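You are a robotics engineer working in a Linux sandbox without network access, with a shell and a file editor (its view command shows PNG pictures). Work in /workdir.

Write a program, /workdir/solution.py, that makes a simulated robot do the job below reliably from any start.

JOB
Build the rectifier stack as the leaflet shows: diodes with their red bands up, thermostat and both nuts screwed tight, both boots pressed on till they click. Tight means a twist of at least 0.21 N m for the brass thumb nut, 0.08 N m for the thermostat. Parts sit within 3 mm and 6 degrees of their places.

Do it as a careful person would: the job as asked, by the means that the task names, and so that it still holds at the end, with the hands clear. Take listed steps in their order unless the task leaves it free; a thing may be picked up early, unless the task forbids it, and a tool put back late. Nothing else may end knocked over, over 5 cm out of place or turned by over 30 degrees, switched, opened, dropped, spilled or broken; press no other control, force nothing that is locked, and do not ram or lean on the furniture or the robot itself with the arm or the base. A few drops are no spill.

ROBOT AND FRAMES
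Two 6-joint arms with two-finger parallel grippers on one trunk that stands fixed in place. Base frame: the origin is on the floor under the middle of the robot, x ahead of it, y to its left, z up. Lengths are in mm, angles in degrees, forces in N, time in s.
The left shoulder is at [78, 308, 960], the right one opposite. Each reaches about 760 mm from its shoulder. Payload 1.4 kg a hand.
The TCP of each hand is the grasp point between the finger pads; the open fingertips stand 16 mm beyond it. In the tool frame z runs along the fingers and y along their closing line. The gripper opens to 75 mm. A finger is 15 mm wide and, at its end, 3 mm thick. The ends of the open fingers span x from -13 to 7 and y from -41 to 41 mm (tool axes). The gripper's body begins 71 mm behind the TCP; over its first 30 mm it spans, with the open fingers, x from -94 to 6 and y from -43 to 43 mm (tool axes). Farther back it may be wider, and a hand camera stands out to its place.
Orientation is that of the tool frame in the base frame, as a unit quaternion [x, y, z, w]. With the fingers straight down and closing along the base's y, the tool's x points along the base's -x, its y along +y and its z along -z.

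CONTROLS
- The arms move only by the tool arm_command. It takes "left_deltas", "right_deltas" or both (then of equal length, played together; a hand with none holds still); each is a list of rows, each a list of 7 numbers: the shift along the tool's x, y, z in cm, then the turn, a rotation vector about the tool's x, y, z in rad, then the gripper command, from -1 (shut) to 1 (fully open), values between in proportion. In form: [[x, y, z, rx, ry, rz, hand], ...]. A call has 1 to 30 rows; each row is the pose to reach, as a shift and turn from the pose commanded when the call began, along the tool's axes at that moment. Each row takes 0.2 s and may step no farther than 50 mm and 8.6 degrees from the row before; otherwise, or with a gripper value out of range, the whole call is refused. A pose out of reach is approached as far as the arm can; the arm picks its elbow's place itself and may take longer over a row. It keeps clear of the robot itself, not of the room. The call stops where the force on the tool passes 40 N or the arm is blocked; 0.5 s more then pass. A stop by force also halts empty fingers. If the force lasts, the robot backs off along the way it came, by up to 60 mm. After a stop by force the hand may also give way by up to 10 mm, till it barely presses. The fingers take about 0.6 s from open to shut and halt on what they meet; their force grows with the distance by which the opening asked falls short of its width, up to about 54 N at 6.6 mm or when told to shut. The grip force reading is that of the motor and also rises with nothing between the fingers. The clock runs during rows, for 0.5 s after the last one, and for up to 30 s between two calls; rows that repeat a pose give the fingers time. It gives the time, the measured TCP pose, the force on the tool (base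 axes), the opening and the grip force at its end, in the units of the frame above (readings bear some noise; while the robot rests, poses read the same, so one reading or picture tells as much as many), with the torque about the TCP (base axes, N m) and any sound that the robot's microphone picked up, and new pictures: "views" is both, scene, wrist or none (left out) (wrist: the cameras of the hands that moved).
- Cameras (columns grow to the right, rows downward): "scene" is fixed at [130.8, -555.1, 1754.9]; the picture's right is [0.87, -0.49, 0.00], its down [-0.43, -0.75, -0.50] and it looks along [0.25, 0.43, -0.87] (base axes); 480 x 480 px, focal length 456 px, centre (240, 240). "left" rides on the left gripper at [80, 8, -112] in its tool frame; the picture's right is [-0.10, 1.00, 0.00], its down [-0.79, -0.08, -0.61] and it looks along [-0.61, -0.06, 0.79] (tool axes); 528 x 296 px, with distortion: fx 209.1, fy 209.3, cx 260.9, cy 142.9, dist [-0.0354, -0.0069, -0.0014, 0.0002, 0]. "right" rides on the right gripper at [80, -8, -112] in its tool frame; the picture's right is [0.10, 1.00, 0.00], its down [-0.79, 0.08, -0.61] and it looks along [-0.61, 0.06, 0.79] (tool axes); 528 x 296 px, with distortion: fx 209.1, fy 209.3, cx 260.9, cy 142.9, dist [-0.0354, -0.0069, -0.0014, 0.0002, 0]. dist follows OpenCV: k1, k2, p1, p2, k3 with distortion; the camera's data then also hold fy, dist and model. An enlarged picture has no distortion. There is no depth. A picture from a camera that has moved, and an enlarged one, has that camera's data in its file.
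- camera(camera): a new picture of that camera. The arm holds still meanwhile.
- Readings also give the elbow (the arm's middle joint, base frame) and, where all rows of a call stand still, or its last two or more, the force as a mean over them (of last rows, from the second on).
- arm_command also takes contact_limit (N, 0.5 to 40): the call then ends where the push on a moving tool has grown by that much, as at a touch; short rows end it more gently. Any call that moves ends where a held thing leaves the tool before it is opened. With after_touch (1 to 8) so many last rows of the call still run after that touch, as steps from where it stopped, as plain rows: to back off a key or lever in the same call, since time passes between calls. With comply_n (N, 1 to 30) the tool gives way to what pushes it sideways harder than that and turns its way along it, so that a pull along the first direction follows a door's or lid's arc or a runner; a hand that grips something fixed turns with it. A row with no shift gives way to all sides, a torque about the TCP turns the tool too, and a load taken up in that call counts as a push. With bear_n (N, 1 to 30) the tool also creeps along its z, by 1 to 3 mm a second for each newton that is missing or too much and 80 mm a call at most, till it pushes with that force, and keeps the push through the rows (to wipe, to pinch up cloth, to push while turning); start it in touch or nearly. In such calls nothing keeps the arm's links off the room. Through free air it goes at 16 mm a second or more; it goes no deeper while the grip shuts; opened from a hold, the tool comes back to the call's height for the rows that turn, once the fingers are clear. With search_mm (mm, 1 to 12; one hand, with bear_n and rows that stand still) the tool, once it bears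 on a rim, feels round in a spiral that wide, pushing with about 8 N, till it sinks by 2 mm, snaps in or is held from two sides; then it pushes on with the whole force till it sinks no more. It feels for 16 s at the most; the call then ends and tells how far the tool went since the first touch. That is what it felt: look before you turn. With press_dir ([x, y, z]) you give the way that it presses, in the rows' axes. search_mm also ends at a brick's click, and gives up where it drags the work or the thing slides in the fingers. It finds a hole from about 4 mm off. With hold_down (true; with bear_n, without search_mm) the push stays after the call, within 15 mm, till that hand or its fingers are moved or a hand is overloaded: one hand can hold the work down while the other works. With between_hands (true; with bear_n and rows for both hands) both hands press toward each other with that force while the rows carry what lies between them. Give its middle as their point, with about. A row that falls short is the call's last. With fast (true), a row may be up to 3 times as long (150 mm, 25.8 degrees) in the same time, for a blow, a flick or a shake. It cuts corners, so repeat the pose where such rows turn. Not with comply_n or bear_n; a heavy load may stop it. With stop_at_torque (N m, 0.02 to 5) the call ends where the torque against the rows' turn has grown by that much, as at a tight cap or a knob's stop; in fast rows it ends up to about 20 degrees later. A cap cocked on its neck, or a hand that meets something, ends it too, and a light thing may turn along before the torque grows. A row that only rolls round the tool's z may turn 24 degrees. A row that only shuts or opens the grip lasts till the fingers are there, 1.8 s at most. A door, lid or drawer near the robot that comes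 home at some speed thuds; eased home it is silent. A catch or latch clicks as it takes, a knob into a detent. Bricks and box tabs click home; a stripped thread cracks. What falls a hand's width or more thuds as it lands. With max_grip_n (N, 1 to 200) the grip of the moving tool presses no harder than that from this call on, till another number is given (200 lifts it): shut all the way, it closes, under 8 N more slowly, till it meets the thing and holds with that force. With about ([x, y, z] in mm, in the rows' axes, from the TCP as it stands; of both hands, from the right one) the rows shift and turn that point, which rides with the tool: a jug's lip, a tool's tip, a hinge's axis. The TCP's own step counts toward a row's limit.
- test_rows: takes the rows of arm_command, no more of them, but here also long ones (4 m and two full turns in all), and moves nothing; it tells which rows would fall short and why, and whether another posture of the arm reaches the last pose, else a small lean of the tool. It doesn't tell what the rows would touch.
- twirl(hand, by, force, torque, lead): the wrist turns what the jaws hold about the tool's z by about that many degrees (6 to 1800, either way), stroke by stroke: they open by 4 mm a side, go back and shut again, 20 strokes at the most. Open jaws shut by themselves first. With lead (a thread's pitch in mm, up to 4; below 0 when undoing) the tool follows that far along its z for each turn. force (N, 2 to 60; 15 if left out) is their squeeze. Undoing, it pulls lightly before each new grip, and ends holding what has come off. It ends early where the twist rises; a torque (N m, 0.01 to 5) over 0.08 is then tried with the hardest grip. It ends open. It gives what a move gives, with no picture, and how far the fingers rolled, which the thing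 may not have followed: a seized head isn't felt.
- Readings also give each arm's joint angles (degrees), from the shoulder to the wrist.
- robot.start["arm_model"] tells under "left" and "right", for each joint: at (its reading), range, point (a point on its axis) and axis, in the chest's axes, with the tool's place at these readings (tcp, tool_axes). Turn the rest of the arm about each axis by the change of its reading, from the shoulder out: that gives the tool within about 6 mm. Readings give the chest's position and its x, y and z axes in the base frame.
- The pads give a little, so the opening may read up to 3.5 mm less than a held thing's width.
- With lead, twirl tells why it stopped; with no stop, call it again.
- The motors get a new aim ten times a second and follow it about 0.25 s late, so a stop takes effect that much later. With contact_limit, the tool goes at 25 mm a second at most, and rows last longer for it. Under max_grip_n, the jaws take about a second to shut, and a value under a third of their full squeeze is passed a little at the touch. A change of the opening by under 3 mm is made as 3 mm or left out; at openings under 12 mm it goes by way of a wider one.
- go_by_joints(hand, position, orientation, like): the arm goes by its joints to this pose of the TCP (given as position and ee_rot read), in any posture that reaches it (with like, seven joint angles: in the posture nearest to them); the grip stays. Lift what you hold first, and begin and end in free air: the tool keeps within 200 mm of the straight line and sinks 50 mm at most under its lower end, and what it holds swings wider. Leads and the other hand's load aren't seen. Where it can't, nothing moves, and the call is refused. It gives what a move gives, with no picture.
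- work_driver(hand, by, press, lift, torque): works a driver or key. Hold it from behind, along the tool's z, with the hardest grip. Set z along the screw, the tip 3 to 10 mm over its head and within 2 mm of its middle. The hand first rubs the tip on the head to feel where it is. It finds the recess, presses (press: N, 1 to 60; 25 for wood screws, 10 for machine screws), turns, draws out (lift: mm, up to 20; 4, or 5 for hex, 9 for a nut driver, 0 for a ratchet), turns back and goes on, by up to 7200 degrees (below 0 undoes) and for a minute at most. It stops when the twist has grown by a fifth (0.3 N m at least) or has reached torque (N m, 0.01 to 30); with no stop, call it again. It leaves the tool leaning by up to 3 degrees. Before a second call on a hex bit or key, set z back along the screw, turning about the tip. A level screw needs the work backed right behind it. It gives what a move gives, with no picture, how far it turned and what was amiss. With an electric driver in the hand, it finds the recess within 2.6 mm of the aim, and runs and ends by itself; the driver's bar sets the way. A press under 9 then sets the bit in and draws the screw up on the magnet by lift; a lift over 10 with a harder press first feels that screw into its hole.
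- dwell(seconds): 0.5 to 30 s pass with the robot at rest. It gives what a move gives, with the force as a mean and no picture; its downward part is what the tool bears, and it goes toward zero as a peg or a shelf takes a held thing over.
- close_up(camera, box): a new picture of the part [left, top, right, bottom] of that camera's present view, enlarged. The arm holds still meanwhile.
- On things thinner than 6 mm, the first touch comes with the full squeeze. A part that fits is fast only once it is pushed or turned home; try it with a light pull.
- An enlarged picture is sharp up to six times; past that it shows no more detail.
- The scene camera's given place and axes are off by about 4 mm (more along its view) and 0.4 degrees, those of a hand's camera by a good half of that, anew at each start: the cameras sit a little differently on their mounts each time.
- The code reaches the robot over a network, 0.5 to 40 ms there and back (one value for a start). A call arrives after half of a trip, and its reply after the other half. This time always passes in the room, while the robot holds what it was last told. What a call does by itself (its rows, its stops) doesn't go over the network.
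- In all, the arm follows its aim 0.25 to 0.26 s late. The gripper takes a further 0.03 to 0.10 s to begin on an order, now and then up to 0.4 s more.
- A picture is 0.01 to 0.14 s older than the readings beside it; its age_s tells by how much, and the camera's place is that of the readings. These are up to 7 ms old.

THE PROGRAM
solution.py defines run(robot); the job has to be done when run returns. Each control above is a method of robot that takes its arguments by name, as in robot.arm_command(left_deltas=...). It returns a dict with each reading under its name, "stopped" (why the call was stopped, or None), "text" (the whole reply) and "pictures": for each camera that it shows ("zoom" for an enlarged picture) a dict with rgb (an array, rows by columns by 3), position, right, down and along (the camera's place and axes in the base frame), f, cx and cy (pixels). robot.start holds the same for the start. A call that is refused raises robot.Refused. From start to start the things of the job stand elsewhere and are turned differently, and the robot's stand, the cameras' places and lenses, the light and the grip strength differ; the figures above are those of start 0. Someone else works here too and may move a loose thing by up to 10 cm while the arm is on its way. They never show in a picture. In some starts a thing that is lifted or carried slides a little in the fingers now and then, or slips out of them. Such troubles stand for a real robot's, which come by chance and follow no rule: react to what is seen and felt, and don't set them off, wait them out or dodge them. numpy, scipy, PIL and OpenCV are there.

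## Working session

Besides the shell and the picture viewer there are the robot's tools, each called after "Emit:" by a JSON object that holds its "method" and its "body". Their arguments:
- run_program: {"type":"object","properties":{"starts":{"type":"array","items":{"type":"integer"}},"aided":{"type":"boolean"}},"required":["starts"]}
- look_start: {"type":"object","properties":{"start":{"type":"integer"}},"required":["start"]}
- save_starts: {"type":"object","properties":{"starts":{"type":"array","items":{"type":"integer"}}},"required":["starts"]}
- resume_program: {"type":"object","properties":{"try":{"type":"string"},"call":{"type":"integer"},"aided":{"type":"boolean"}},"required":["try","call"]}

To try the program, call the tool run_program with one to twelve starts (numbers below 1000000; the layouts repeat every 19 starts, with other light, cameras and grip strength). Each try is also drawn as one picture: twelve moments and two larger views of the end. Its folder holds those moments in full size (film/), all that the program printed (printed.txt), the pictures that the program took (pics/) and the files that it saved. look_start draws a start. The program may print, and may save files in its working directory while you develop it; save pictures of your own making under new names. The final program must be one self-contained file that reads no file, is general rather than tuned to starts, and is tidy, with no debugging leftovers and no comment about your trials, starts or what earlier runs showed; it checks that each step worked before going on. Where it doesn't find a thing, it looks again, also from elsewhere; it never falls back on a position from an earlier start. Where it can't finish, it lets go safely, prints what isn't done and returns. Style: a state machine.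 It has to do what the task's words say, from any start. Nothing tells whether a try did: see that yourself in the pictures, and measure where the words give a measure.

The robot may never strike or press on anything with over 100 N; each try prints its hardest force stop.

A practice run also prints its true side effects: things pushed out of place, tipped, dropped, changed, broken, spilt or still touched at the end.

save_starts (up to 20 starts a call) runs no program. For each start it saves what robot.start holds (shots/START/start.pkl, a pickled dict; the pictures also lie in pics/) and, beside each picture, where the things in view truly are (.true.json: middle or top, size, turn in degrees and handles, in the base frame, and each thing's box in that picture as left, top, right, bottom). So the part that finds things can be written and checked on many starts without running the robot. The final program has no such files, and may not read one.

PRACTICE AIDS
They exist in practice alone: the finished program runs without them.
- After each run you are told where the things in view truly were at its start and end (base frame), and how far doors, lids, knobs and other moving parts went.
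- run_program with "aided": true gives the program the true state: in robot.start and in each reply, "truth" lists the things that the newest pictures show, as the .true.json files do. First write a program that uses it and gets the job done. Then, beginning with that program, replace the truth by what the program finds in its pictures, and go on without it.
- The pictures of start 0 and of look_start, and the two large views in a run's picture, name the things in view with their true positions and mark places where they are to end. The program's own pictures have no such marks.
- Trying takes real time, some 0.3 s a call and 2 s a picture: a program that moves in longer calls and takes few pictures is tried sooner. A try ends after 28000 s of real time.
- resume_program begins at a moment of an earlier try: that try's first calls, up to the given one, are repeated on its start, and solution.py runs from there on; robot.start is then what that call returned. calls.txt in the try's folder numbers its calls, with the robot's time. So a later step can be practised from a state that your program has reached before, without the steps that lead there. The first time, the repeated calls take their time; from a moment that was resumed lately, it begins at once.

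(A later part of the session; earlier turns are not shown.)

```bash
cd /workdir/dev; sed -n 340,408p job.py
```

```text
        if not options:
            return State.SURVEY if self.again('survey', 3) else self.give_up('no %s was found' % kind.name)
        self.part, self.banned = options[self.tries['no way'] % len(options)], []
        return State.PLAN

    def plan(self):
        scene, part = self.scene, self.part
        if not self.again('plan', 24 if self.sited else 40):
            return self.give_up('the %s could not be brought to its place' % part.kind.name)
        if self.sited:
            move = plan_move(scene, self.arms, part, self.goal, entry_rise(part.kind, self.place) + 14, banned=self.banned)
        else:
            move = plan_move(scene, self.arms, part, None, keep_clear=[Thing(BASE, T) for T in self.tow_way], banned=self.banned)
        if move is None or len(self.banned) > 1 and min(reaches(part.middle)) > 600:
            move = plan_rake(scene, self.arms, part) or move
        if move:
            self.move = move
            return State.INSPECT
        if not self.sited:
            self.tries['site'] = 99
            return State.SITE_BASE
        if not self.again('no way', 3):
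            return self.give_up('no grasp was found for the %s' % part.kind.name)
        others = [thing for thing in scene.of(part.kind) if not thing.built]
        return State.CHOOSE_PART if self.tries['no way'] % len(others) else State.SURVEY

    def inspect(self):
        """Go over the part, and set the grasp by a close look."""
        arm, move, part = self.arm, self.move, self.part
        hover, then = shifted(move.tool, HOVER * UP), State.RAKE if move.purpose == 'rake' else State.GRASP
        seen, self.just_seen = self.just_seen and max(np.divide(apart(arm.tool, hover), (40, 20))) < 1, False
        arm.opening = move.grip.opening
        self.travel(arm, hover)
        if seen:
            return then
        before = Thing(part.kind, part.T)
        if not self.look_at(arm, part):
            self.banned.append(move.tool)
            return State.SEARCH
        if part.kind.radius and (then is State.RAKE or not part.lying):
            tool = shifted(move.tool, part.middle - before.middle)
        else:
            tool = part.T @ inv(before.T) @ move.tool
        distance, angle = apart(tool, move.tool)
        if distance > 12 or angle > 25 or np.isinf(self.scene.hand_cost(arm, tool[None], move.grip.opening, [part], 25)[0]):
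            self.just_seen = True
            return State.PLAN
        move.tool = tool
        return then

    def search(self):
        """Look round the place where the part was last, from three sides."""
        arm, part, scene = self.arm, self.part, self.scene
        if not self.again('search', 14):
            return self.give_up('the %s could not be made out' % part.kind.name)
        views, middle = [arm.picture()], part.middle
        azimuth = np.degrees(np.arctan2(*(middle - arm_base(arm.hand))[1::-1])) * arm.side
        radius = np.linalg.norm((middle - arm_base(arm.hand))[:2])
        arm.opening = 0
        for by in (-14, 14):
            self.travel(arm, polar_pose(arm.hand, np.clip(azimuth + by, -55, 70), np.clip(radius - 110, 240, 450), 930, 7))
            views.append(arm.picture(grow=4))
        scene.things.remove(part)
        known = list(scene.things)
        self.find(views, [part.kind], middle[:2] - 170, middle[:2] + 170)
        found = [thing for thing in scene.things if thing not in known]
        if not found:
            self.part = None
            return State.SURVEY
```

```bash
cd /workdir/dev; cat arm.py parts.py
```

```text
# ------------------------------------------------------------------ an arm


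class Trouble(Exception):
    """Something went other than planned, and the state at hand can't mend it."""


class Arm:
    """One arm. Its methods take true poses of the fingers."""

    def __init__(self, robot, hand):
        self.robot, self.hand, self.side = robot, hand, SIDE[hand]
        self.model = ArmModel(hand)
        self.reply = robot.start
        self.commanded = self.read()
        self.opening = self.gap
        self.adrift = False
        self.hold = None
        self.lags = []
        self.lens = robot.start['pictures'][hand]
        self.balance = np.ones(3, np.float32)

    def read(self):
        R = Rotation.from_quat(self.reply[self.hand + '_ee_rot']).as_matrix()
        return pose(R, self.reply[self.hand + '_position'])

    @property
    def gap(self):
        return float(self.reply[self.hand + '_finger_gap'])

    @property
    def force(self):
        return np.array(self.reply[self.hand + '_force'], float)

    @property
    def torque(self):
        return np.array(self.reply[self.hand + '_wrist_torque'], float)

    @property
    def tool(self):
        return self.model.tool(self.read())

    @property
    def aim(self):
        return self.model.tool(self.commanded)

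    def play(self, commands, openings=None, **options):
        """One call with these poses (as the motors read them); gives why it stopped, if it did."""
        openings = [self.opening] * len(commands) if openings is None else openings
        back = inv(self.commanded)
        rows = []
        for T, opening in zip(commands, openings):
            D = back @ T
            grip = np.clip(2 * opening / FULL_GAP - 1, -1, 1)
            rows.append([float(v) for v in (*D[:3, 3] / 10, *rotvec(D[:3, :3]), grip)])
        self.reply = self.robot.arm_command(**{self.hand + '_deltas': rows}, **options)
        self.opening = openings[-1]
        stopped, short = self.reply['stopped'], 'out of reach' in self.reply['text']
        if short and max(np.divide(apart(self.read(), commands[-1]), (9, 4))) > 1:
            stopped = stopped or 'the pose is out of reach'
        self.commanded = self.read() if stopped else commands[-1]
        self.adrift |= bool(stopped or short)
        if stopped and 'left the tool' in stopped:
            raise Trouble('a part slipped out of the fingers')
        return stopped

    def anchor(self):
        """In free air, set the command anew where a call has shifted it by an unknown amount."""
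        if self.adrift:
            T = self.read()
            try:
                self.reply = self.robot.go_by_joints(hand=self.hand, position=T[:3, 3].tolist(),
                                                     orientation=Rotation.from_matrix(T[:3, :3]).as_quat().tolist(),
                                                     like=list(self.reply[self.hand + '_joint angles']))
            except self.robot.Refused:
                return
            self.commanded, self.adrift = T, False

    def heard(self, sound):
        return any(line.startswith('heard') and sound in line for line in self.reply['text'].split('\n'))

    def run(self, commands, **options):
        """Play any number of rows, split where they step too far."""
        rows, last = [], self.commanded
        for T in commands:
            d, a = apart(last, T)
            pieces = int(max(np.ceil(d / 48), np.ceil(a / 8.3), 1))
            rows += [blend(last, T, (k + 1) / pieces) for k in range(pieces)]
            last = T
        while rows:
            count = next((k for k, T in enumerate(rows[:30]) if apart(self.commanded, T)[1] > 160), 30)
            stopped = self.play(rows[:count], **options)
            if stopped:
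                return stopped
            rows = rows[count:]
        return None

    def rows(self, tools, step):
        """Commands that pass through the tool poses at an even pace, easing in and out."""
        cost = np.cumsum([0] + [max(d / step, a / min(7.0, step / 2), 1e-6) for d, a in map(apart, tools, tools[1:])])
        n = int(np.ceil(cost[-1]))
        marks = np.linspace(0, 1, n + 1)[1:] if n < 3 else np.r_[0.4, np.linspace(1.2, n - 0.2, n), n + 0.6, n + 1] / (n + 1)
        places = np.minimum(np.interp(marks * cost[-1], cost, np.arange(len(tools))), len(tools) - 1 - 1e-9)
        return [self.model.command(blend(tools[int(k)], tools[int(k) + 1], k % 1)) for k in places]

    def arc(self, tool, count=16):
        """The tool poses on the way to a pose when each joint turns evenly."""
        q0, q1 = solve_arm(self.hand, self.commanded)[0], solve_arm(self.hand, self.model.command(tool))[0]
        return np.array([self.model.tool(arm_chain(self.hand, q)[2]) for q in np.linspace(q0, q1, count)[:-1]] + [tool])

    def swing(self, tool, step=40.0):
        self.anchor()
        return self.run(self.rows(self.arc(tool), step))

    def line(self, tool, step=20.0, **options):
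        """Go straight to a pose."""
        return self.run(self.rows([self.aim, tool], step), **options)

    def rise(self, height, step=12.0):
        """Go straight up, or down for a height below zero."""
        return self.line(shifted(self.aim, height * UP), step)

    def note_lag(self):
        """In free air, note how far the fingers have come to rest from their aim."""
        tool, aim = self.tool, self.aim
        self.lags = self.lags[-3:] + [np.r_[tool[:3, 3] - aim[:3, 3], rotvec(tool[:3, :3] @ aim[:3, :3].T)]]

    def toward(self, tool):
        """The aim that puts the fingers at a pose if they trail it as they have lately."""
        return twist(tool, -np.mean(self.lags, 0), tool[:3, 3])

    def grip(self, opening, **options):
        """Move the fingers and wait for them."""
        self.play([self.commanded] * 3, [opening] * 3, **options)
        return self.gap

    def picture(self, points=None, margin=12.0, grow=1.5):
        """A view enlarged to the given points and a margin (mm) round them; else of all above the gripper."""
        height, width = self.lens['rgb'].shape[:2]
        centre, f = np.array([self.lens['cx'], self.lens['cy']]), self.lens['f']
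        low, high = centre + f * np.array([-0.93, -0.68]), centre + f * np.array([0.93, 0.36])
        if points is not None:
            c = apply(inv(self.model.camera(self.read())), points)
            depth = np.maximum(c[:, 2:], 30)
            xy = np.clip(c[:, :2] / depth, -1.3, 1.3)
            px = centre + f * xy * (1 + self.lens['dist'][0] * (xy ** 2).sum(1, keepdims=True))
            low, high = (np.clip(v, 0, (width, centre[1] + 0.4 * f)) for v in
                         ((px - f * margin / depth).min(0), (px + f * margin / depth).max(0)))
        size = np.array([width, height], float)
        half = size * np.clip(((high - low) / size).max(), 1 / 5.5, 1) / 2
        middle = np.clip((low + high) / 2, half, size - half)
        box = [float(v) for v in (*(middle - half), *(middle + half))]
        shot = self.robot.close_up(camera=self.hand, box=box)['pictures']['zoom']
        u, _, vt = np.linalg.svd(np.c_[shot['right'], shot['down'], shot['along']])
        read = pose(u @ vt, shot['position']) @ inv(self.model.mount)
        view = View(shot, self.model.camera(read))
        view.read, view.arm = read, self
        view.blocked = hand_mask(view, view.T @ self.model.fingers, self.gap, grow)
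        return view


def polar_pose(hand, azimuth, radius, z, lean=0.0, turn=0.0):
    """A tool pose by its bearing (degrees, outward positive) and distance from the arm's axis."""
    a = np.radians(azimuth) * SIDE[hand]
    p = arm_base(hand) + radius * np.array([np.cos(a), np.sin(a), 0])
    return pose(tool_rot(a + np.radians(turn), np.radians(lean)), (p[0], p[1], z))

# --------------------------------------------------------------- the parts
# Each part's frame has its origin at the middle of its underside, z up as it is built in.

PLATE_Z = 45.0
STUD_X = 97.0
STUD_TOP = 110.0
PIN_Y = -53.0
TAB_X, POST_Y, POST_TOP = 56.0, -78.0, 20.0
DIODE_PITCH = 53.0
FIN_END = 66.0


def circle(r, z, n=8, x=0.0, y=0.0):
    a = (np.arange(n) + 0.5) * 2 * np.pi / n
    return np.c_[x + r * np.cos(a), y + r * np.sin(a), np.full(n, float(z))]


def grid(xs, ys, z):
    return np.array([(x, y, z) for x in xs for y in ys], float)


def base_shape():
    s = Shape().loop(rect(-119.3, 119.3, -69.3, 69.3), PLATE_Z).block(-120, 120, -70, 70, 0, PLATE_Z)
    s.lines += [((x, -70, 0), (x, 70, 0)) for x in (-120, 120)]
    for side in (-1, 1):
        s.drum(side * STUD_X, 0, 4, PLATE_Z, STUD_TOP - 1, rims=(0,)).ring(side * STUD_X, 0, STUD_TOP, 3)
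        s.loop(rect(side * 88 - 10, side * 88 + 10, -63, -43), PLATE_Z)
    return s.drum(0, PIN_Y, 2, PLATE_Z, PLATE_Z + 7.6)


def strip_shape(half, thick):
    s = Shape().block(-113, 113, -half, half, 0, thick)
    return s.ring(-STUD_X, 0, thick, 7.5).ring(STUD_X, 0, thick, 7.5)


def bar_shape(x):
    edge = [(-113, -25), (x - 15, -25), (x - 15, -92), (x + 15, -92), (x + 15, -25), (113, -25), (113, 25), (-113, 25)]
    s = strip_shape(25, 4).slab(edge, 0, 4).block(x - 15, x + 15, -92, -25, 0, 4)
    s.lines += [((x - 15, y, 4), (x + 15, y, 4)) for y in (-34, -56)]
    return s.drum(x, POST_Y, 4, 4, POST_TOP - 1, rims=(0,)).ring(x, POST_Y, POST_TOP, 3.1)


def locator_shape():
    s = strip_shape(27, 6).slab(rect(-113, 113, -27, 27), 0, 6)
    for k in (-1, 0, 1):
        s.ring(k * DIODE_PITCH, 0, 6, 21.5)
    return s


def cooler_shape():
    s = strip_shape(27, 9.8).slab(rect(-113, 113, -27, 27), 0, 9.8).block(-FIN_END, FIN_END, -27, 27, 9.8, 36)
    s.lines += [((x, y, 9.8), (x, y, 36)) for x in (-FIN_END, FIN_END) for y in (-27, 27)]
    s.lines += [((x, -27, z), (x, 27, z)) for x in (-FIN_END, FIN_END) for z in (9.8, 36)]
    return s


def tube_shape(radius, height, bore, bevel=0.25):
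    return Shape().drum(0, 0, radius, bevel, height - bevel).ring(0, 0, height - bevel, bore).ring(0, 0, bevel, bore)


def diode_shape():
    return Shape().drum(0, 0, 21, 1.2, 19).ring(0, 0, 20, 16.3)


def nut_shape():
    return Shape().drum(0, 0, 14.35, 4.2, 13.8).drum(0, 0, 9, 0, 4.2, rims=(0,)).ring(0, 0, 13.8, 4.35).ring(0, 0, 0, 4.35)


def boot_shape():
    return Shape().drum(0, 0, 9.5, 0, 20).drum(0, 0, 7, 20, 23, rims=(1,)).ring(0, 0, 0, 5.3)


def thermostat_shape():
    return Shape().drum(0, 0, 11, 9, 20).drum(0, 0, 10, 20, 21, rims=(1,)).drum(0, 0, 8.6, 0, 9, rims=(0,)).ring(0, 0, 0, 2.6) \
        .block(-5, 5, -5, 5, 21, 27)


class Look:
    """How a part shows from above in one way of lying: coloured marks, and a halo round them."""

    def __init__(self, marks, halo, rest=None, turns=1, tilt=1.0, lift=1.5):
        self.marks, self.halo = marks, np.asarray(halo, float)
        self.rest = np.eye(4) if rest is None else rest
        self.turns, self.tilt, self.lift = turns, tilt, lift


class Kind:
    """A sort of part. Long parts have no radius."""

    def __init__(self, name, count, shape, height, radius, looks):
        self.name, self.count, self.shape, self.height, self.radius, self.looks = name, count, shape, height, radius, looks


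def raised(z):
    return pose(None, (0, 0, z))


def on_side(radius, height):
    """The pose of a round part that lies with its top toward x."""
    return pose(rot_y(np.pi / 2), (-height / 2, 0, radius))


def strip_halo(z):
    return np.r_[grid((-95, -30, 0, 30, 95), (-39, 39), z), grid((-126, 126), (-14, 14), z)]


def bar_kind(name, x, band):
    marks = [('copper', grid(np.linspace(-105, 105, 7), (-17, 17), 14)), ('copper', grid((x - 8, x + 8), (-65, -86), 14)),
             (band, grid((x - 7, x + 7), (-42, -50), 14))]
    return Kind(name, 1, bar_shape(x), 4, None, [Look(marks, strip_halo(14), raised(9), 60, 7, 6)])


def boot_kind(colour):
    lying = Look([(colour, grid((-7, 0, 7), (-4, 4), 12))], circle(21, 9, 12), on_side(9.5, 23), 8)
    upright = Look([(colour, circle(4, 22, 6))], circle(19, 18, 12))
    return Kind(colour + ' boot', 1, boot_shape(), 23, 9.5, [lying, upright])


BASE = Kind('lower heat sink', 1, base_shape(), PLATE_Z, None, [Look(
    [('grey', grid(np.linspace(-105, 105, 6), (-25, 15, 55), PLATE_Z)), ('grey', grid((-50, -17, 17, 50), (-55,), PLATE_Z))],
    np.r_[grid((-90, -30, 30, 90), (-92, 92), PLATE_Z), grid((-142, 142), (-45, 0, 45), PLATE_Z)], None, 48)])
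LOWER_BAR = bar_kind('lower bar', -TAB_X, 'blue')
UPPER_BAR = bar_kind('upper bar', TAB_X, 'red')
LOCATOR = Kind('locator', 1, locator_shape(), 6, None, [Look(
    [('red', grid((-106, -84, -27, 27, 84, 106), (-19, 19), 18))], strip_halo(18), raised(12), 60, 3, 5)])
COOLER = Kind('upper heat sink', 1, cooler_shape(), 36, None, [Look(
    [('black', grid((-55, -18, 18, 55), (-18, 0, 18), 30)), ('black', grid((-106, -84, 84, 106), (-17, 17), 8))],
    np.r_[grid((-45, 0, 45), (-62, 62), 18), grid((-100, 100), (-41, 41), 8), grid((-127, 127), (-14, 14), 8)], None, 60)])
DIODE = Kind('diode', 3, diode_shape(), 20, 21, [Look(
    [('red', circle(18, 20, 12)), ('pale', circle(8, 20))], circle(33, 20, 12))])
SLEEVE = Kind('sleeve', 2, tube_shape(7, 36, 4.4), 36, 7, [
    Look([('white', circle(5.4, 36)), ('pale', np.r_[circle(2, 14, 3), circle(2, 26, 3)])], circle(15, 36, 12)),
    Look([('white', grid((-13, -4, 4, 13), (-2, 2), 12))], np.r_[grid((-12, 0, 12), (-14, 14), 8), grid((-26, 26), (0,), 8)],
         on_side(7, 36), 16)])
COLLAR = Kind('collar', 2, tube_shape(14, 8, 4.5), 8, 14, [Look([('purple', circle(9.5, 8))], circle(23, 8, 12))])
WASHER = Kind('washer', 2, tube_shape(12, 3, 5.1, 0), 3, 12, [Look(
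    [('slate', circle(8.5, 14))], circle(19, 14, 12), raised(12), 1, 2, 6)])
NUT = Kind('nut', 2, nut_shape(), 14, 14.5, [Look([('brass', circle(9.5, 14))], circle(24, 14, 12))])
THERMOSTAT = Kind('thermostat', 1, thermostat_shape(), 20, 11, [
    Look([('orange', grid((2, 7), (-6, 0, 6), 14))], circle(24, 10, 12), on_side(11, 20), 12, 6),
    Look([('orange', circle(7, 18))], circle(21, 18, 12))])
WASHER_REST = Kind('washer rest', 1, Shape().block(-45, 45, -16, 16, 0, 4).block(-32, -19, -21, 21, 0, 11).block(19, 32, -21, 21, 0, 11),
                   11, None, [])
BLUE_BOOT, RED_BOOT = boot_kind('blue'), boot_kind('red')
LOOSE_KINDS = (LOWER_BAR, UPPER_BAR, LOCATOR, COOLER, DIODE, COLLAR, NUT, THERMOSTAT, BLUE_BOOT, RED_BOOT, WASHER, SLEEVE)
```

```bash
cd /workdir/dev; cat fit.py
```

```text
# ------------------------------------------------------------------ shapes


class Shape:
    """Sharp edges and solids of a rigid thing, in its own frame (z up)."""

    def __init__(self):
        self.lines, self.rings, self.cones, self.boxes, self.drums = [], [], [], [], []

    def loop(self, corners, z):
        pts = [(x, y, z) for x, y in corners]
        self.lines += list(zip(pts, pts[1:] + pts[:1]))
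        return self

    def slab(self, corners, z0, z1):
        return self.loop(corners, z0).loop(corners, z1)

    def block(self, x0, x1, y0, y1, z0, z1):
        self.boxes.append((x0, y0, z0, x1, y1, z1))
        return self

    def ring(self, x, y, z, r):
        self.rings.append((x, y, z, r))
        return self

    def drum(self, x, y, r, z0, z1, rims=(0, 1)):
        self.drums.append((x, y, r, z0, z1))
        self.cones.append((x, y, r, z0, z1))
        for k in rims:
            self.ring(x, y, (z0, z1)[k], r)
        return self

    def add(self, other, x=0.0, y=0.0, z=0.0, edges=True):
        d = np.array([x, y, z])
        if edges:
            self.lines += [(d + a, d + b) for a, b in other.lines]
            self.rings += [(a + x, b + y, c + z, r) for a, b, c, r in other.rings]
            self.cones += [(a + x, b + y, r, c + z, e + z) for a, b, r, c, e in other.cones]
        self.drums += [(a + x, b + y, r, c + z, e + z) for a, b, r, c, e in other.drums]
        self.boxes += [tuple(np.add(b, np.tile(d, 2))) for b in other.boxes]
        return self

    def outline(self, eye, step):
        """Points and directions of the edges that an eye at `eye` could see."""
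        lines = list(self.lines)
        for x, y, r, z0, z1 in self.cones:
            dx, dy = eye[0] - x, eye[1] - y
            dist = np.hypot(dx, dy)
            if dist > 1.05 * r:
                for side in (-1, 1):
                    a = np.arctan2(dy, dx) + side * np.arccos(r / dist)
                    u, v = x + r * np.cos(a), y + r * np.sin(a)
                    lines.append(((u, v, z0), (u, v, z1)))
        pts, dirs = [], []
        for a, b in lines:
            a, d = np.asarray(a, float), np.subtract(b, a)
            length = np.linalg.norm(d)
            n = int(np.clip(length / step, 2, 40))
            pts.append(a + np.outer((np.arange(n) + 0.5) / n, d))
            dirs.append(np.tile(d / length, (n, 1)))
        for x, y, z, r in self.rings:
            n = int(np.clip(2 * np.pi * r / step, 12, 64))
            a = np.arange(n) * 2 * np.pi / n
            pts.append(np.c_[x + r * np.cos(a), y + r * np.sin(a), np.full(n, z)])
            dirs.append(np.c_[-np.sin(a), np.cos(a), np.zeros(n)])
        pts, dirs = np.vstack(pts), np.vstack(dirs)
        seen = ~self.hides(eye, pts, -0.25)
        return pts[seen], dirs[seen]

    def hides(self, eye, pts, grow=0.0):
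        """Which of the points lie behind one of the solids, each grown by `grow`."""
        d = pts - eye
        d = np.where(np.abs(d) < 1e-9, 1e-9, d)
        behind = np.zeros(len(pts), bool)
        for box in self.boxes:
            t0 = (np.array(box[:3]) - grow - eye) / d
            t1 = (np.array(box[3:]) + grow - eye) / d
            near, far = np.minimum(t0, t1).max(1), np.maximum(t0, t1).min(1)
            behind |= (near < far) & (near < 1) & (far > 0)
        flat = d[:, 0] ** 2 + d[:, 1] ** 2
        for x, y, r, z0, z1 in self.drums:
            ex, ey = eye[0] - x, eye[1] - y
            mid = -(ex * d[:, 0] + ey * d[:, 1]) / flat
            gap = mid ** 2 - (ex * ex + ey * ey - (r + grow) ** 2) / flat
            half = np.sqrt(np.maximum(gap, 0))
            t0, t1 = (z0 - grow - eye[2]) / d[:, 2], (z1 + grow - eye[2]) / d[:, 2]
            near = np.maximum(mid - half, np.minimum(t0, t1))
            far = np.minimum(mid + half, np.maximum(t0, t1))
            behind |= (gap > 0) & (near < far) & (near < 1) & (far > 0)
        return behind

    def hulls(self):
        """The corners of each solid."""
        boxes = [[(x, y, z) for x in b[0::3] for y in b[1::3] for z in b[2::3]] for b in self.boxes]
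        drums = [np.r_[circle(r, z0, 10, x, y), circle(r, z1, 10, x, y)] for x, y, r, z0, z1 in self.drums]
        return [np.array(hull, float) for hull in boxes + drums]

    def distance(self, pts):
        """How far points are from the nearest solid; negative inside."""
        nearest = np.full(pts.shape[:-1], np.inf)
        for box in np.array(self.boxes).reshape(-1, 2, 3):
            out = np.maximum(box[0] - pts, pts - box[1])
            nearest = np.minimum(nearest, np.linalg.norm(np.maximum(out, 0), axis=-1) + np.minimum(out.max(-1), 0))
        for x, y, r, z0, z1 in self.drums:
            side = np.hypot(pts[..., 0] - x, pts[..., 1] - y) - r
            end = np.maximum(z0 - pts[..., 2], pts[..., 2] - z1)
            nearest = np.minimum(nearest, np.hypot(np.maximum(side, 0), np.maximum(end, 0)) + np.minimum(np.maximum(side, end), 0))
        return nearest


def rect(x0, x1, y0, y1):
    return [(x0, y0), (x1, y0), (x1, y1), (x0, y1)]


# ---------------------------------------------------------------- pictures


class View:
    """An undistorted picture with the pose that its camera is taken to have."""

    def __init__(self, picture, T):
        self.rgb = np.ascontiguousarray(picture['rgb'])
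        self.smooth = cv2.GaussianBlur(self.rgb.astype(np.float32), (0, 0), 0.7)
        self.f = float(picture['f'])
        self.centre = np.array([picture['cx'], picture['cy']], float) - 0.5
        self.height, self.width = self.rgb.shape[:2]
        self.T = T
        self.blocked = np.zeros((self.height, self.width), bool)
        self.colours = {}
        self._tensor = None

    @property
    def eye(self):
        return self.T[:3, 3]

    def project(self, pts):
        """Pixels and depths of points."""
        c = (np.asarray(pts, float) - self.eye) @ self.T[:3, :3]
        depth = c[..., 2]
        return self.centre + self.f * c[..., :2] / np.maximum(depth, 1.0)[..., None], depth

    def rays(self, px):
        xy = (np.asarray(px, float) - self.centre) / self.f
        return np.concatenate([xy, np.ones(xy.shape[:-1] + (1,))], -1) @ self.T[:3, :3].T

    def on_plane(self, px, z):
        ray = self.rays(px)
        return self.eye + ray * ((z - self.eye[2]) / np.minimum(ray[..., 2], -1e-3))[..., None]

    def shows(self, pts, margin=3):
        px, depth = self.project(pts)
        ok = (depth > 30) & (px > margin).all(-1) & (px < (self.width - 1 - margin, self.height - 1 - margin)).all(-1)
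        at = np.where(ok[..., None], px, 0).round().astype(int)
        return ok & ~self.blocked[at[..., 1], at[..., 0]]

    def sample(self, px, image=None):
        px = np.asarray(px, np.float32)
        grid = px.reshape(-1, px.shape[-2], 2) if px.ndim > 2 else px.reshape(1, -1, 2)
        out = cv2.remap(self.smooth if image is None else image, grid, None, cv2.INTER_LINEAR,
                        borderMode=cv2.BORDER_REPLICATE)
        return out.reshape(px.shape[:-1] + out.shape[2:])

    def edge_maps(self):
        """Saturated edge strength across each of twelve directions."""
        if self._tensor is None:
            img = cv2.GaussianBlur(self.smooth, (0, 0), 0.9)
            img = img / np.sqrt(img.mean(2, keepdims=True) / 160 + 0.2)
            gx, gy = (cv2.Sobel(img, cv2.CV_32F, *o, scale=0.125) for o in ((1, 0), (0, 1)))
            xx, xy, yy = (gx * gx).sum(2), (gx * gy).sum(2), (gy * gy).sum(2)
            maps = []
            for a in np.arange(12) * np.pi / 12:
                c, s = float(np.cos(a)), float(np.sin(a))
                across = c * c * xx + 2 * c * s * xy + s * s * yy
                g = np.maximum(across - 3 * (xx + yy - across), 0)
                maps.append(np.where(self.blocked, 0.15, g / (g + 30)).astype(np.float32))
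            self._tensor = maps
        return self._tensor


# ------------------------------------------------ fitting shapes to pictures


def hidden(view, pts, others):
    """Which points lie behind one of the other shapes, given as (shape, pose)."""
    behind = np.zeros(len(pts), bool)
    for shape, T in others:
        back = inv(T)
        behind |= shape.hides(apply(back, view.eye), apply(back, pts), 1.0)
    return behind


def visible_edges(view, shape, T, others=(), spacing=5.0):
    """Edge points of a shape at pose T that the view shows, with their pixels and normals."""
    shape = shape[view] if isinstance(shape, dict) else shape
    eye = apply(inv(T), view.eye)
    step = spacing * max(np.linalg.norm(eye), 100.0) / view.f
    pts, dirs = shape.outline(eye, step)
    pts, dirs = apply(T, pts), dirs @ T[:3, :3].T
    ok = view.shows(pts) & ~hidden(view, pts, others)
    pts, dirs = pts[ok], dirs[ok]
    px = view.project(pts)[0]
    along = view.project(pts + 0.1 * dirs)[0] - px
    along /= np.linalg.norm(along, axis=1, keepdims=True) + 1e-9
    return pts, px, np.c_[along[:, 1], -along[:, 0]]


def find_edges(view, px, normal, reach):
    """Offset along each normal to the best colour step, and how clear that step is."""
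    s = np.arange(-reach - 1.5, reach + 1.51, 0.5)
    line = px[:, None] + s[None, :, None] * normal[:, None]
    along = np.c_[-normal[:, 1], normal[:, 0]][:, None]
    profile = sum(view.sample(line + k * along) for k in (-1.6, 0, 1.6)) / 3
    slope = np.linalg.norm(profile[:, 4:] - profile[:, :-4], axis=2) / 2
    level = np.sqrt(profile[:, 2:-2].mean(2) / 160 + 0.2)
    s = s[2:-2]
    peak = np.zeros_like(slope, bool)
    peak[:, 1:-1] = (slope[:, 1:-1] >= slope[:, :-2]) & (slope[:, 1:-1] > slope[:, 2:])
    g = (slope / level) ** 2
    clear = g / (g + 40)
    merit = np.where(peak, clear * g ** 0.1 * np.exp(-0.8 * (s / reach) ** 2), 0)
    k = np.clip(merit.argmax(1), 1, len(s) - 2)
    rows = np.arange(len(px))
    a, b, c = slope[rows, k - 1], slope[rows, k], slope[rows, k + 1]
    nudge = np.clip(0.25 * (a - c) / np.minimum(a - 2 * b + c, -1e-6), -0.25, 0.25)
    return s[k] + nudge, np.where(merit.max(1) > 0, clear[rows, k], 0)


def twist(T, move, pivot):
    """T after a shift move[:3] and a turn move[3:] about the pivot, both in base axes."""
    R = rot(move[3:])
    return pose(R, pivot + move[:3] - R @ pivot) @ T


class Fit:
    """A fitted pose, the share of edge points that agree with it, and its spread."""

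    def __init__(self, T, share=0.0, count=0, cov=None, pivot=None, cost=0.0):
        self.T, self.share, self.count, self.cov, self.pivot, self.cost = T, share, count, cov, pivot, cost

    @property
    def merit(self):
        return self.share - 0.006 * self.cost

    def spread(self, point):
        """Standard deviations (x, y, z) of where the fit puts a point."""
        if self.cov is None:
            return np.full(3, np.inf)
        J = np.c_[np.eye(3), np.cross(np.eye(3), point - self.pivot).T]
        return np.sqrt(np.diag(J @ self.cov @ J.T))


def refine(views, shape, guess, sigma, pivot, others=(), start=None, reaches=(5, 3.5, 2.5, 2, 2)):
    """Robust least-squares fit of a shape's edges; sigma holds the doubt in the guess (mm, degrees)."""
    prior = np.diag(1 / (np.asarray(sigma, float) * np.repeat([1, np.pi / 180], 3)) ** 2)
    move = np.zeros(6) if start is None else start.copy()
    for reach in reaches:
        T = twist(guess, move, pivot)
        rows, offsets, clears = [], [], []
        for view in views:
            pts, px, normal = visible_edges(view, shape, T, others)
            if len(pts) < 3:
                continue
            offset, clear = find_edges(view, px, normal, reach)
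            depth = view.project(pts)[1]
            across = np.c_[normal, -(normal * (px - view.centre)).sum(1) / view.f] * (view.f / depth)[:, None]
            across = across @ view.T[:3, :3].T
            rows.append(np.c_[across, np.cross(pts - pivot - move[:3], across)])
            offsets.append(offset)
            clears.append(clear)
        if sum(map(len, rows)) < 10:
            return Fit(T)
        J, offset, clear = np.vstack(rows), np.concatenate(offsets), np.concatenate(clears)
        step = np.zeros(6)
        for scale in (reach / 2, reach / 3, reach / 4, reach / 5):
            w = clear / (1 + ((offset - J @ step) / scale) ** 2) ** 2 / 0.6 ** 2
            H = J.T @ (w[:, None] * J) + prior
            step = np.linalg.solve(H, J.T @ (w * offset) - prior @ move)
        move += step
    agree = clear * np.exp(-0.5 * ((offset - J @ step) / 0.7) ** 2)
    return Fit(twist(guess, move, pivot), agree.mean(), len(agree), np.linalg.inv(H), pivot,
               min(move @ prior @ move, 60.0))


def best_shifts(view, shape, T, others, reach, count):
    """The shifts in the picture (pixels) at which the shape's edges match best."""
    pts, px, normal = visible_edges(view, shape, T, others)
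    if len(pts) < 10:
        return [], None
    keep = np.linspace(0, len(pts) - 1, min(len(pts), 260)).astype(int)
    maps = [np.pad(m, reach, constant_values=0.1) for m in view.edge_maps()]
    bins = (np.arctan2(normal[keep, 1], normal[keep, 0]) * 12 / np.pi).round().astype(int) % 12
    total = np.zeros((2 * reach + 1,) * 2, np.float32)
    for (u, v), k in zip(px[keep].round().astype(int), bins):
        total += maps[k][v:v + 2 * reach + 1, u:u + 2 * reach + 1]
    total /= len(keep)
    tops = np.argwhere(total >= cv2.dilate(total, np.ones((7, 7), np.uint8)))
    tops = tops[np.argsort(-total[tops[:, 0], tops[:, 1]])[:count]]
    return [(total[v, u], np.array([u, v]) - reach) for v, u in tops], pts.mean(0)


def locate(views, shape, guess, sigma, pivot=None, others=(), reach=25, turns=(0,), tries=3):
    """Search `reach` pixels around the guess, at each of the turns about the vertical, then refine."""
    view = views[0]
    pivot = guess[:3, 3] if pivot is None else pivot
    doubt = np.diag((np.asarray(sigma, float) * np.repeat([1, np.pi / 180], 3)) ** 2)
    starts = []
    for turn in np.radians(turns):
        base = np.r_[np.cross(turn * UP, pivot - guess[:3, 3]), turn * UP]
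        shifts, middle = best_shifts(view, shape, twist(guess, base, pivot), others, int(reach), tries)
        for score, shift in shifts:
            at = view.project(middle)[0]
            basis = np.r_[np.eye(3), np.cross(np.eye(3), middle - pivot)]
            J = ((view.project(middle + 0.01 * basis)[0] - at) / 0.01).T
            starts.append((score, base + doubt @ J.T @ np.linalg.solve(J @ doubt @ J.T + 0.01 * np.eye(2), shift)))
    starts = [s for _, s in sorted(starts, key=lambda s: -s[0])[:tries]] + [np.zeros(6)]
    fits = [refine(views, shape, guess, sigma, pivot, others, s, (8, 6, 4, 3, 2.5, 2, 2)) for s in starts]
    return max(fits, key=lambda f: f.merit)
```

```bash
cd /workdir/dev; cat plan.py | sed -n 1,330p
```

```text
# ------------------------------------------------------------------ grasps

HOVER = 38.0
STIFF = unit([-44, 0, -250])
PAD_END = np.array([[6.5, 0, 16], [-5.5, 0, 16]])


class Grip:
    """A family of grasps of one width: tool poses in the part's frame, and their costs."""

    def __init__(self, width, room, poses, costs=0.0, carries=True, sink=0.0, builds=True):
        self.width, self.opening, self.carries = width, min(width + 2 * room, FULL_GAP), carries
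        self.poses = np.array(poses)
        self.costs = np.broadcast_to(costs, len(self.poses))
        self.sink, self.builds = sink, builds and carries


def round_grip(radius, *holds):
    """Across a round part, from all round in a plane through its axis.

    Each hold is a height on the axis and how far the fingertips reach past it; the first is the best.
    """
    turns = [tool_rot(0, a) for a in np.radians(np.arange(-180, 180, 5))]
    poses = [pose(R, (0, 0, z) - R @ (0.5, 0, 16 - past)) for z, past in holds for R in turns]
    return Grip(2 * radius, 7, poses, np.repeat(1.5 * np.arange(len(holds)), len(turns)))


def pinch(x, y, floor, heading, lean):
    """The pose with the lowest corner of the fingertips over a point and at the height `floor`."""
    R = tool_rot(np.radians(heading), np.radians(lean))
    contact = R @ (0.5 + 4.5 * np.clip(lean / 25, -1, 1), 0, 16)
    return pose(R, (x - contact[0], y - contact[1], floor - (PAD_END @ R.T)[:, 2].min()))


def flat_grip(radius, floor):
    return spread_grip(2 * radius, 6, [(0, 0, 0, 0)], floor, range(-20, 60, 5), 0.5 * (floor > 0))


def spread_grip(width, room, places, floor, leans, cost, carries=True):
    """Pinches at (x, y, heading, cost) with each of the leans."""
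    poses = [pinch(x, y, floor, heading, lean) for x, y, heading, _ in places for lean in leans]
    return Grip(width, room, poses, np.repeat([cost + place[3] for place in places], len(leans)), carries, max(-floor, 0))


def strip_grips(width, middle, free, headings, floors):
    """Across a long part: near its middle to carry it, farther out only to drag it."""
    near = [(middle + dx, 0, h, (1.5 * dx / free) ** 2) for dx in np.linspace(-free, free, 5) for h in headings]
    far = [(x, 0, h, 0) for x in (-104, -85, -55, -30, 30, 55, 85, 104) for h in headings]
    return [spread_grip(width, 7, near, floor, range(-20, 55, 5), cost) for floor, cost in floors] + [
        spread_grip(width, 7, far, floors[0][0], range(0, 55, 5), 1, False)]


def tilted_grip(width, top):
    """Across a tall block with one finger low on its side and the other just below its top edge."""
    poses, costs = [], []
    for roll in np.radians((-22, -17, -11, 11, 17, 22)):
        for lean in np.radians(range(0, 50, 5)):
            R = rot_x(roll) @ tool_rot(0, lean)
            low = PAD_END[(PAD_END @ R.T)[:, 2].argmin()]
            for x in (-12, 0, 12):
                poses.append(pose(R, np.array([x, 0, top / 2]) - R @ low))
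                costs.append(1 + (roll / 0.25) ** 2 + (x / 14) ** 2)
    return Grip(width + 3, 7, poses, costs, builds=False)


def endwise_grip(length, radius):
    """From end to end of a round part that lies on its side."""
    turns = [rot_x(np.pi / 2) @ rot_x(roll) @ rot_z(yaw) @ tool_rot(0, np.radians(1))
             for roll in np.radians((-15, 0, 15)) for yaw in (0, np.pi)]
    return Grip(length, 9, [pose(R, (0, 0, length / 2) - R @ (0.5, 0, 19 - 0.75 * radius)) for R in turns], 3, builds=False)


def bar_grips(x):
    tab = [(x, y, h, -y / 20) for y in (-38, -55) for h in (90, -90)]
    return strip_grips(50, 0.15 * x, 14, (0, 180), ((0.2, 3), (-3, 1), (-6, 0))) + [
        spread_grip(30, 6, tab, floor, range(0, 55, 5), cost, False) for floor, cost in ((0.2, 3), (-4, 2))]


FINGERTIP = Grip(0, 0, [], carries=False)
GRIPS = {
    LOWER_BAR: bar_grips(-TAB_X),
    UPPER_BAR: bar_grips(TAB_X),
    LOCATOR: strip_grips(54, 0, 40, (0,), ((0.6, 1), (-4, 0))) + [
        spread_grip(11, 9, [(s * DIODE_PITCH / 2, 0, 90, 0) for s in (-1, 1)], floor, range(20, 65, 5), cost)
        for floor, cost in ((0.6, 5), (-4, 4))],
    COOLER: strip_grips(54, 0, 16, (0,), ((2, 0),)) + [
        tilted_grip(54, 34),
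        spread_grip(8.2, 5, [(s * 108.3, 0, 90, 0) for s in (-1, 1)], 4.8, range(10, 56, 3), 1, False)],
    DIODE: [round_grip(21, (14, 7), (15, 4))],
    SLEEVE: [round_grip(7, (26, 7), (29, 4))],
    COLLAR: [flat_grip(14, 0.8)],
    WASHER: [flat_grip(12, 0.2), flat_grip(12, -3)],
    NUT: [round_grip(14.4, (9, 6), (9.5, 4))],
    THERMOSTAT: [round_grip(11, (14.6, 8), (14.6, 5)), endwise_grip(27, 11)],
    BLUE_BOOT: [round_grip(9.5, (13, 7.5), (13, 5)), endwise_grip(23, 9.5)],
    RED_BOOT: [round_grip(9.5, (13, 7.5), (13, 5)), endwise_grip(23, 9.5)],
}


def spins(kind):
    """The turns about a part's own axis that leave it the same."""
    count = 24 if kind.radius else 2 if kind in (LOCATOR, COOLER) else 1
    return np.array([pose(rot_z(2 * np.pi * k / count)) for k in range(count)])


# ---------------------------------------------------------------- the table

ON_RESTS = (LOWER_BAR, UPPER_BAR, LOCATOR, WASHER)


class Scene:
    """The known parts, and a map of how far each place is from anything else on the mat."""

    def __init__(self):
        self.things, self.open_mat = [], None

    def of(self, kind):
        return [thing for thing in self.things if thing.kind is kind]

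    @property
    def base(self):
        return self.of(BASE)[0]

    @property
    def loose(self):
        return [thing for thing in self.things if thing.kind in LOOSE_KINDS and not thing.built]

    def floors(self):
        """The heights on the stack at which a fallen part can come to lie."""
        tops = [thing.corners[:, 2].max() for thing in self.things if thing.built and thing.kind in (LOCATOR, COOLER)]
        return [TABLE_Z + PLATE_Z] + tops[-1:]

    def add_washer_rest(self):
        """The washers lie side by side on the two ribs of a rest, which the fingers have to keep off."""
        washers = [thing.T[:3, 3] for thing in self.of(WASHER) if TABLE_Z + 7 < thing.T[2, 3] < TABLE_Z + 17]
        if len(washers) == 2 and abs(np.linalg.norm(washers[1] - washers[0]) - 51) < 6 and not self.of(WASHER_REST):
            x, y, _ = washers[1] - washers[0]
            self.things.append(Thing(WASHER_REST, pose(rot_z(np.arctan2(y, x)), np.r_[np.mean(washers, 0)[:2], TABLE_Z])))

    def others(self, *skip):
        return [(thing.kind.shape, thing.T) for thing in self.things if thing not in skip]

    def move_base(self, T):
        for thing in self.things:
            if thing.built:
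                thing.T = T @ thing.place
        self.base.T = T

    def map_mat(self, views):
        masks = [view.blocked for view in views]
        for view in views:
            cover = view.blocked.astype(np.uint8)
            for thing in self.things:
                for hull in thing.kind.shape.hulls():
                    px, depth = view.project(apply(thing.T, hull))
                    if depth.min() > 30:
                        outline = cv2.convexHull(np.clip(px, -4000, 4000).round().astype(np.int32))
                        cv2.fillConvexPoly(cover, outline, 1)
                        cv2.polylines(cover, [outline], True, 1, int(10 * view.f / depth.mean()) + 1)
            view.blocked = cover > 0
        chart = Chart(views, MAP_LOW, MAP_HIGH, MAP_CELL)
        seen = chart.layer(None, 8) > 0.004
        taken = seen & (chart.layer('mat', 8) < 0.3)
        for view, mask in zip(views, masks):
            view.blocked = mask
        cells = np.stack(np.meshgrid(*(MAP_LOW[k] + MAP_CELL * np.arange(chart.size[k]) for k in (0, 1)), 0), -1)[:, :, 0]
        for thing in self.things:
            if thing.kind in ON_RESTS and not thing.built:
                taken |= ~seen & (thing.beside(cells) < 8)
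        taken[[0, -1]], taken[:, [0, -1]] = True, True
        self.open_mat = MAP_CELL * cv2.distanceTransform((~taken).astype(np.uint8), cv2.DIST_L2, 5)

    def mat_room(self, pts):
        j, i = np.moveaxis(np.round((pts[..., :2] - MAP_LOW) / MAP_CELL).astype(int), -1, 0)
        return self.open_mat[np.clip(i, 0, len(self.open_mat) - 1), np.clip(j, 0, self.open_mat.shape[1] - 1)]

    def clearance(self, pts, radii, skip, far=12.0):
        """How far balls are from the table and the parts, up to `far`."""
        radii = np.broadcast_to(radii, pts.shape[:-1])
        room = np.minimum(pts[..., 2] - radii - TABLE_Z, far)
        for things, top in (([self.base], STUD_TOP), ([t for t in self.things if t.kind is not BASE], None)):
            things = [thing for thing in things if thing not in skip]
            top = TABLE_Z + top if top else max([thing.corners[:, 2].max() for thing in things], default=0)
            low = pts[..., 2] - radii < top + far
            p, r, least = pts[low], radii[low], room[low]
            for thing in things:
                corners = thing.corners
                a, b = corners.min(0) - far, corners.max(0) + far
                near = np.flatnonzero((p[:, 0] + r > a[0]) & (p[:, 0] - r < b[0]) & (p[:, 1] + r > a[1]) & (p[:, 1] - r < b[1]))
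                least[near] = np.minimum(least[near], thing.clearance(p[near]) - r[near])
            room[low] = least
        return room

    def floor_room(self, pts, skip):
        """How far places on the table are from the parts and from anything else."""
        room = self.mat_room(pts)
        for thing in self.things:
            if thing not in skip and not thing.built:
                room = np.minimum(room, thing.beside(pts))
        return room

    def hand_cost(self, arm, tools, opening, skip, lift=HOVER, easy_lean=28):
        """What speaks against the hand being at each of the tool poses; infinite where it can't be."""
        cost = np.full(tools.shape[:-2], np.inf)
        askew = np.abs(tools[..., 2, 1]) * (opening > 0)
        ok = (tools[..., 2, 2] < -0.25) & (askew < 0.4)
        spare = np.minimum(arm.model.slack(tools[ok], opening), arm.model.slack(shifted(tools[ok], lift * UP), opening))
        ok[ok] = spare > 1
        T, spare = tools[ok], spare[spare > 1]
        balls = hand_balls(arm.hand, opening)
        tips = balls[:, 2] > 0
        rooms = np.zeros((len(T), 3))
        for k in range(0, len(T), 3000):
            pts = apply_all(T[k:k + 3000], balls[:, :3])
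            room = self.clearance(pts, balls[:, 3], skip)
            low = np.where(pts[:, tips, 2] < TABLE_Z + 14, self.mat_room(pts[:, tips]), 12)
            rooms[k:k + 3000] = np.c_[room[:, tips].min(1), room[:, ~tips].min(1), low.min(1)]
            rooms[k:k + 3000, 2] = np.minimum(rooms[k:k + 3000, 2] + 2, self.clearance(pts[:, tips] + 5 * UP, balls[tips, 3], skip).min(1))
        lean = np.degrees(np.arccos(np.clip(T[:, 2, :3] @ STIFF, -1, 1)))
        cost[ok] = np.where((rooms[:, 0] > -0.6) & (rooms[:, 1] > 2.5), 0, np.inf) + (lean / easy_lean) ** 2 + 10 * askew[ok] ** 2 \
            + 3 * ramp(spare, 16, 0) ** 2 + 0.3 * ramp(spare, 50, 0) + 3 * ramp(rooms[:, 1], 10, 2) ** 2 + 4 * ramp(rooms[:, 2], 5, 0)
        return cost

    def route(self, arm, tool, load=None):
        """Commands that go up, across and down to a pose, clear of everything."""
        opening = max(arm.gap, arm.opening)
        balls = hand_balls(arm.hand, opening)
        if load:
            outline = np.r_[footprint(load.kind), np.vstack(load.kind.shape.hulls())]
            balls = np.r_[balls, np.c_[apply(arm.hold, outline), np.zeros(len(outline))]]
        way = arm.arc(tool, int(np.clip(max(np.divide(apart(arm.aim, tool), (15, 6))), 4, 40)))
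        rises = np.arange(0, 200, 10.0)
        pts = apply_all(way, balls[:, :3])[:, None] + rises[:, None, None] * UP
        room = self.clearance(pts, balls[:, 3], [load], 20.0).min(2)
        if room[:, 0].min() > min(room[0, 0], room[-1, 0], 18) - 1 > 5 and apart(way[0], tool)[0] < 120 \
                and arm.model.slack(way, opening).min() > 0:
            return arm.rows(way, 20)
        blocked = (room < 18) | ((pts[..., 2] - balls[:, 3]).min(2) < TABLE_Z + 45)
        rise = np.where(blocked, rises + 10, 0).max(1)
        rise = np.max([rise[np.clip(np.arange(len(way)) + k, 0, len(way) - 1)] - 4 * abs(k) for k in range(-8, 9)], 0)

        def lifted(T, height):
            T = shifted(T, height * UP)
            inward = unit((arm_base(arm.hand) - T[:3, 3]) * (1, 1, 0))
            options = np.array([shifted(T, d * toward) for d in range(0, 150, 5) for toward in (inward, AHEAD)])
            fine = arm.model.slack(options, opening) > 0.5
            if load:
                fine &= PLATFORM.distance(apply_all(options, balls[:, :3])).min(1) > 12
            return options[np.argmax(fine)]

        up, down = ([lifted(way[k], h) for h in np.linspace(0, rise[k], 6)] for k in (0, -1))
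        across = [lifted(T, h) for T, h in zip(way, rise)]
        return arm.rows(up, 18) + arm.rows(across, 25 if load else 38) + arm.rows([across[-1]] + down[:0:-1] + [tool], 16)


# -------------------------------------------------------------- planning


class Move:
    """One grasp and carry: with which arm and grip, from which tool pose, and where the part goes."""

    def __init__(self, arm, grip, tool, target, purpose, cost):
        self.arm, self.grip, self.tool, self.target, self.purpose, self.cost = arm, grip, tool, target, purpose, cost


def footprint(kind):
    """Points that cover a part as seen from above."""
    if kind.radius:
        return np.vstack(kind.shape.hulls())
    return np.vstack([grid(np.arange(b[0], b[3] + 1, (b[3] - b[0]) / np.ceil((b[3] - b[0]) / 12)),
                           np.linspace(b[1], b[4], int((b[4] - b[1]) / 12) + 2), 0) for b in kind.shape.boxes])


def postures(kind):
    """The ways in which a part is put down on the table, about the origin."""
    if kind.radius is None:
        return [pose(rot_z(a)) for a in np.arange(24 // len(spins(kind))) * np.pi / 12]
    lying = [look.rest for look in kind.looks if look.rest[2, 2] < 0.5]
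    return [np.eye(4)] + [pose(rot_z(a)) @ rest for rest in lying for a in np.arange(8) * np.pi / 4]


def relay_poses(scene, thing, keep_clear=()):
    """Free places, well spread, where the part can be put down for a new grasp, and their costs."""
    kind = thing.kind
    step = 20 if kind.radius else 25
    spots = grid(np.arange(230, 640, step), np.arange(-560, 561, step), TABLE_Z)
    room = scene.floor_room(spots, [thing])
    for other in keep_clear:
        room = np.minimum(room, other.beside(spots))
    poses, costs = [], []
    if kind.radius:
        chosen = []
        for k in np.argsort(-np.minimum(room, 70), kind='stable'):
            if room[k] > kind.radius + 22 and all(np.linalg.norm(spots[k] - spots[j]) > 75 for j in chosen):
                chosen.append(k)
        for k in chosen:
            poses += [shifted(T, spots[k]) for T in postures(kind)]
            costs += [ramp(room[k] - kind.radius, 50, 20)] * len(postures(kind))
        return poses, costs
    spots = spots[room > 36]
    for T in postures(kind):
        fit = scene.floor_room(apply(T, footprint(kind)) + spots[:, None], [thing]).min(1)
        chosen = []
        for k in np.argsort(-fit):
            if fit[k] > 10 and all(np.linalg.norm(spots[k] - spots[j]) > 70 for j in chosen):
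                chosen.append(k)
        poses += [shifted(T, spots[k]) for k in chosen]
        costs += [1.5 * ramp(fit[k], 30, 10) for k in chosen]
    return poses, costs


def drag_poses(scene, thing):
    """Where a part gets to when it is slid straight over free table."""
    pts = apply(thing.T, footprint(thing.kind))
    poses = []
    for a in np.radians(np.arange(90, 271, 15)):
        for distance in range(10, 130, 10):
            shift = distance * np.array([np.cos(a), np.sin(a), 0])
            fresh = thing.beside(pts + shift) > 14
            if (scene.floor_room(pts + shift, [thing])[fresh] < 4).any():
                break
            if distance % 20 == 0:
                poses.append(shifted(thing.T, shift))
    return poses


def fits_part(arm, kind, grip):
    """Which of the grasps keep the hand, but for its fingers' ends, off the part itself."""
    balls = hand_balls(arm.hand, grip.opening)
```

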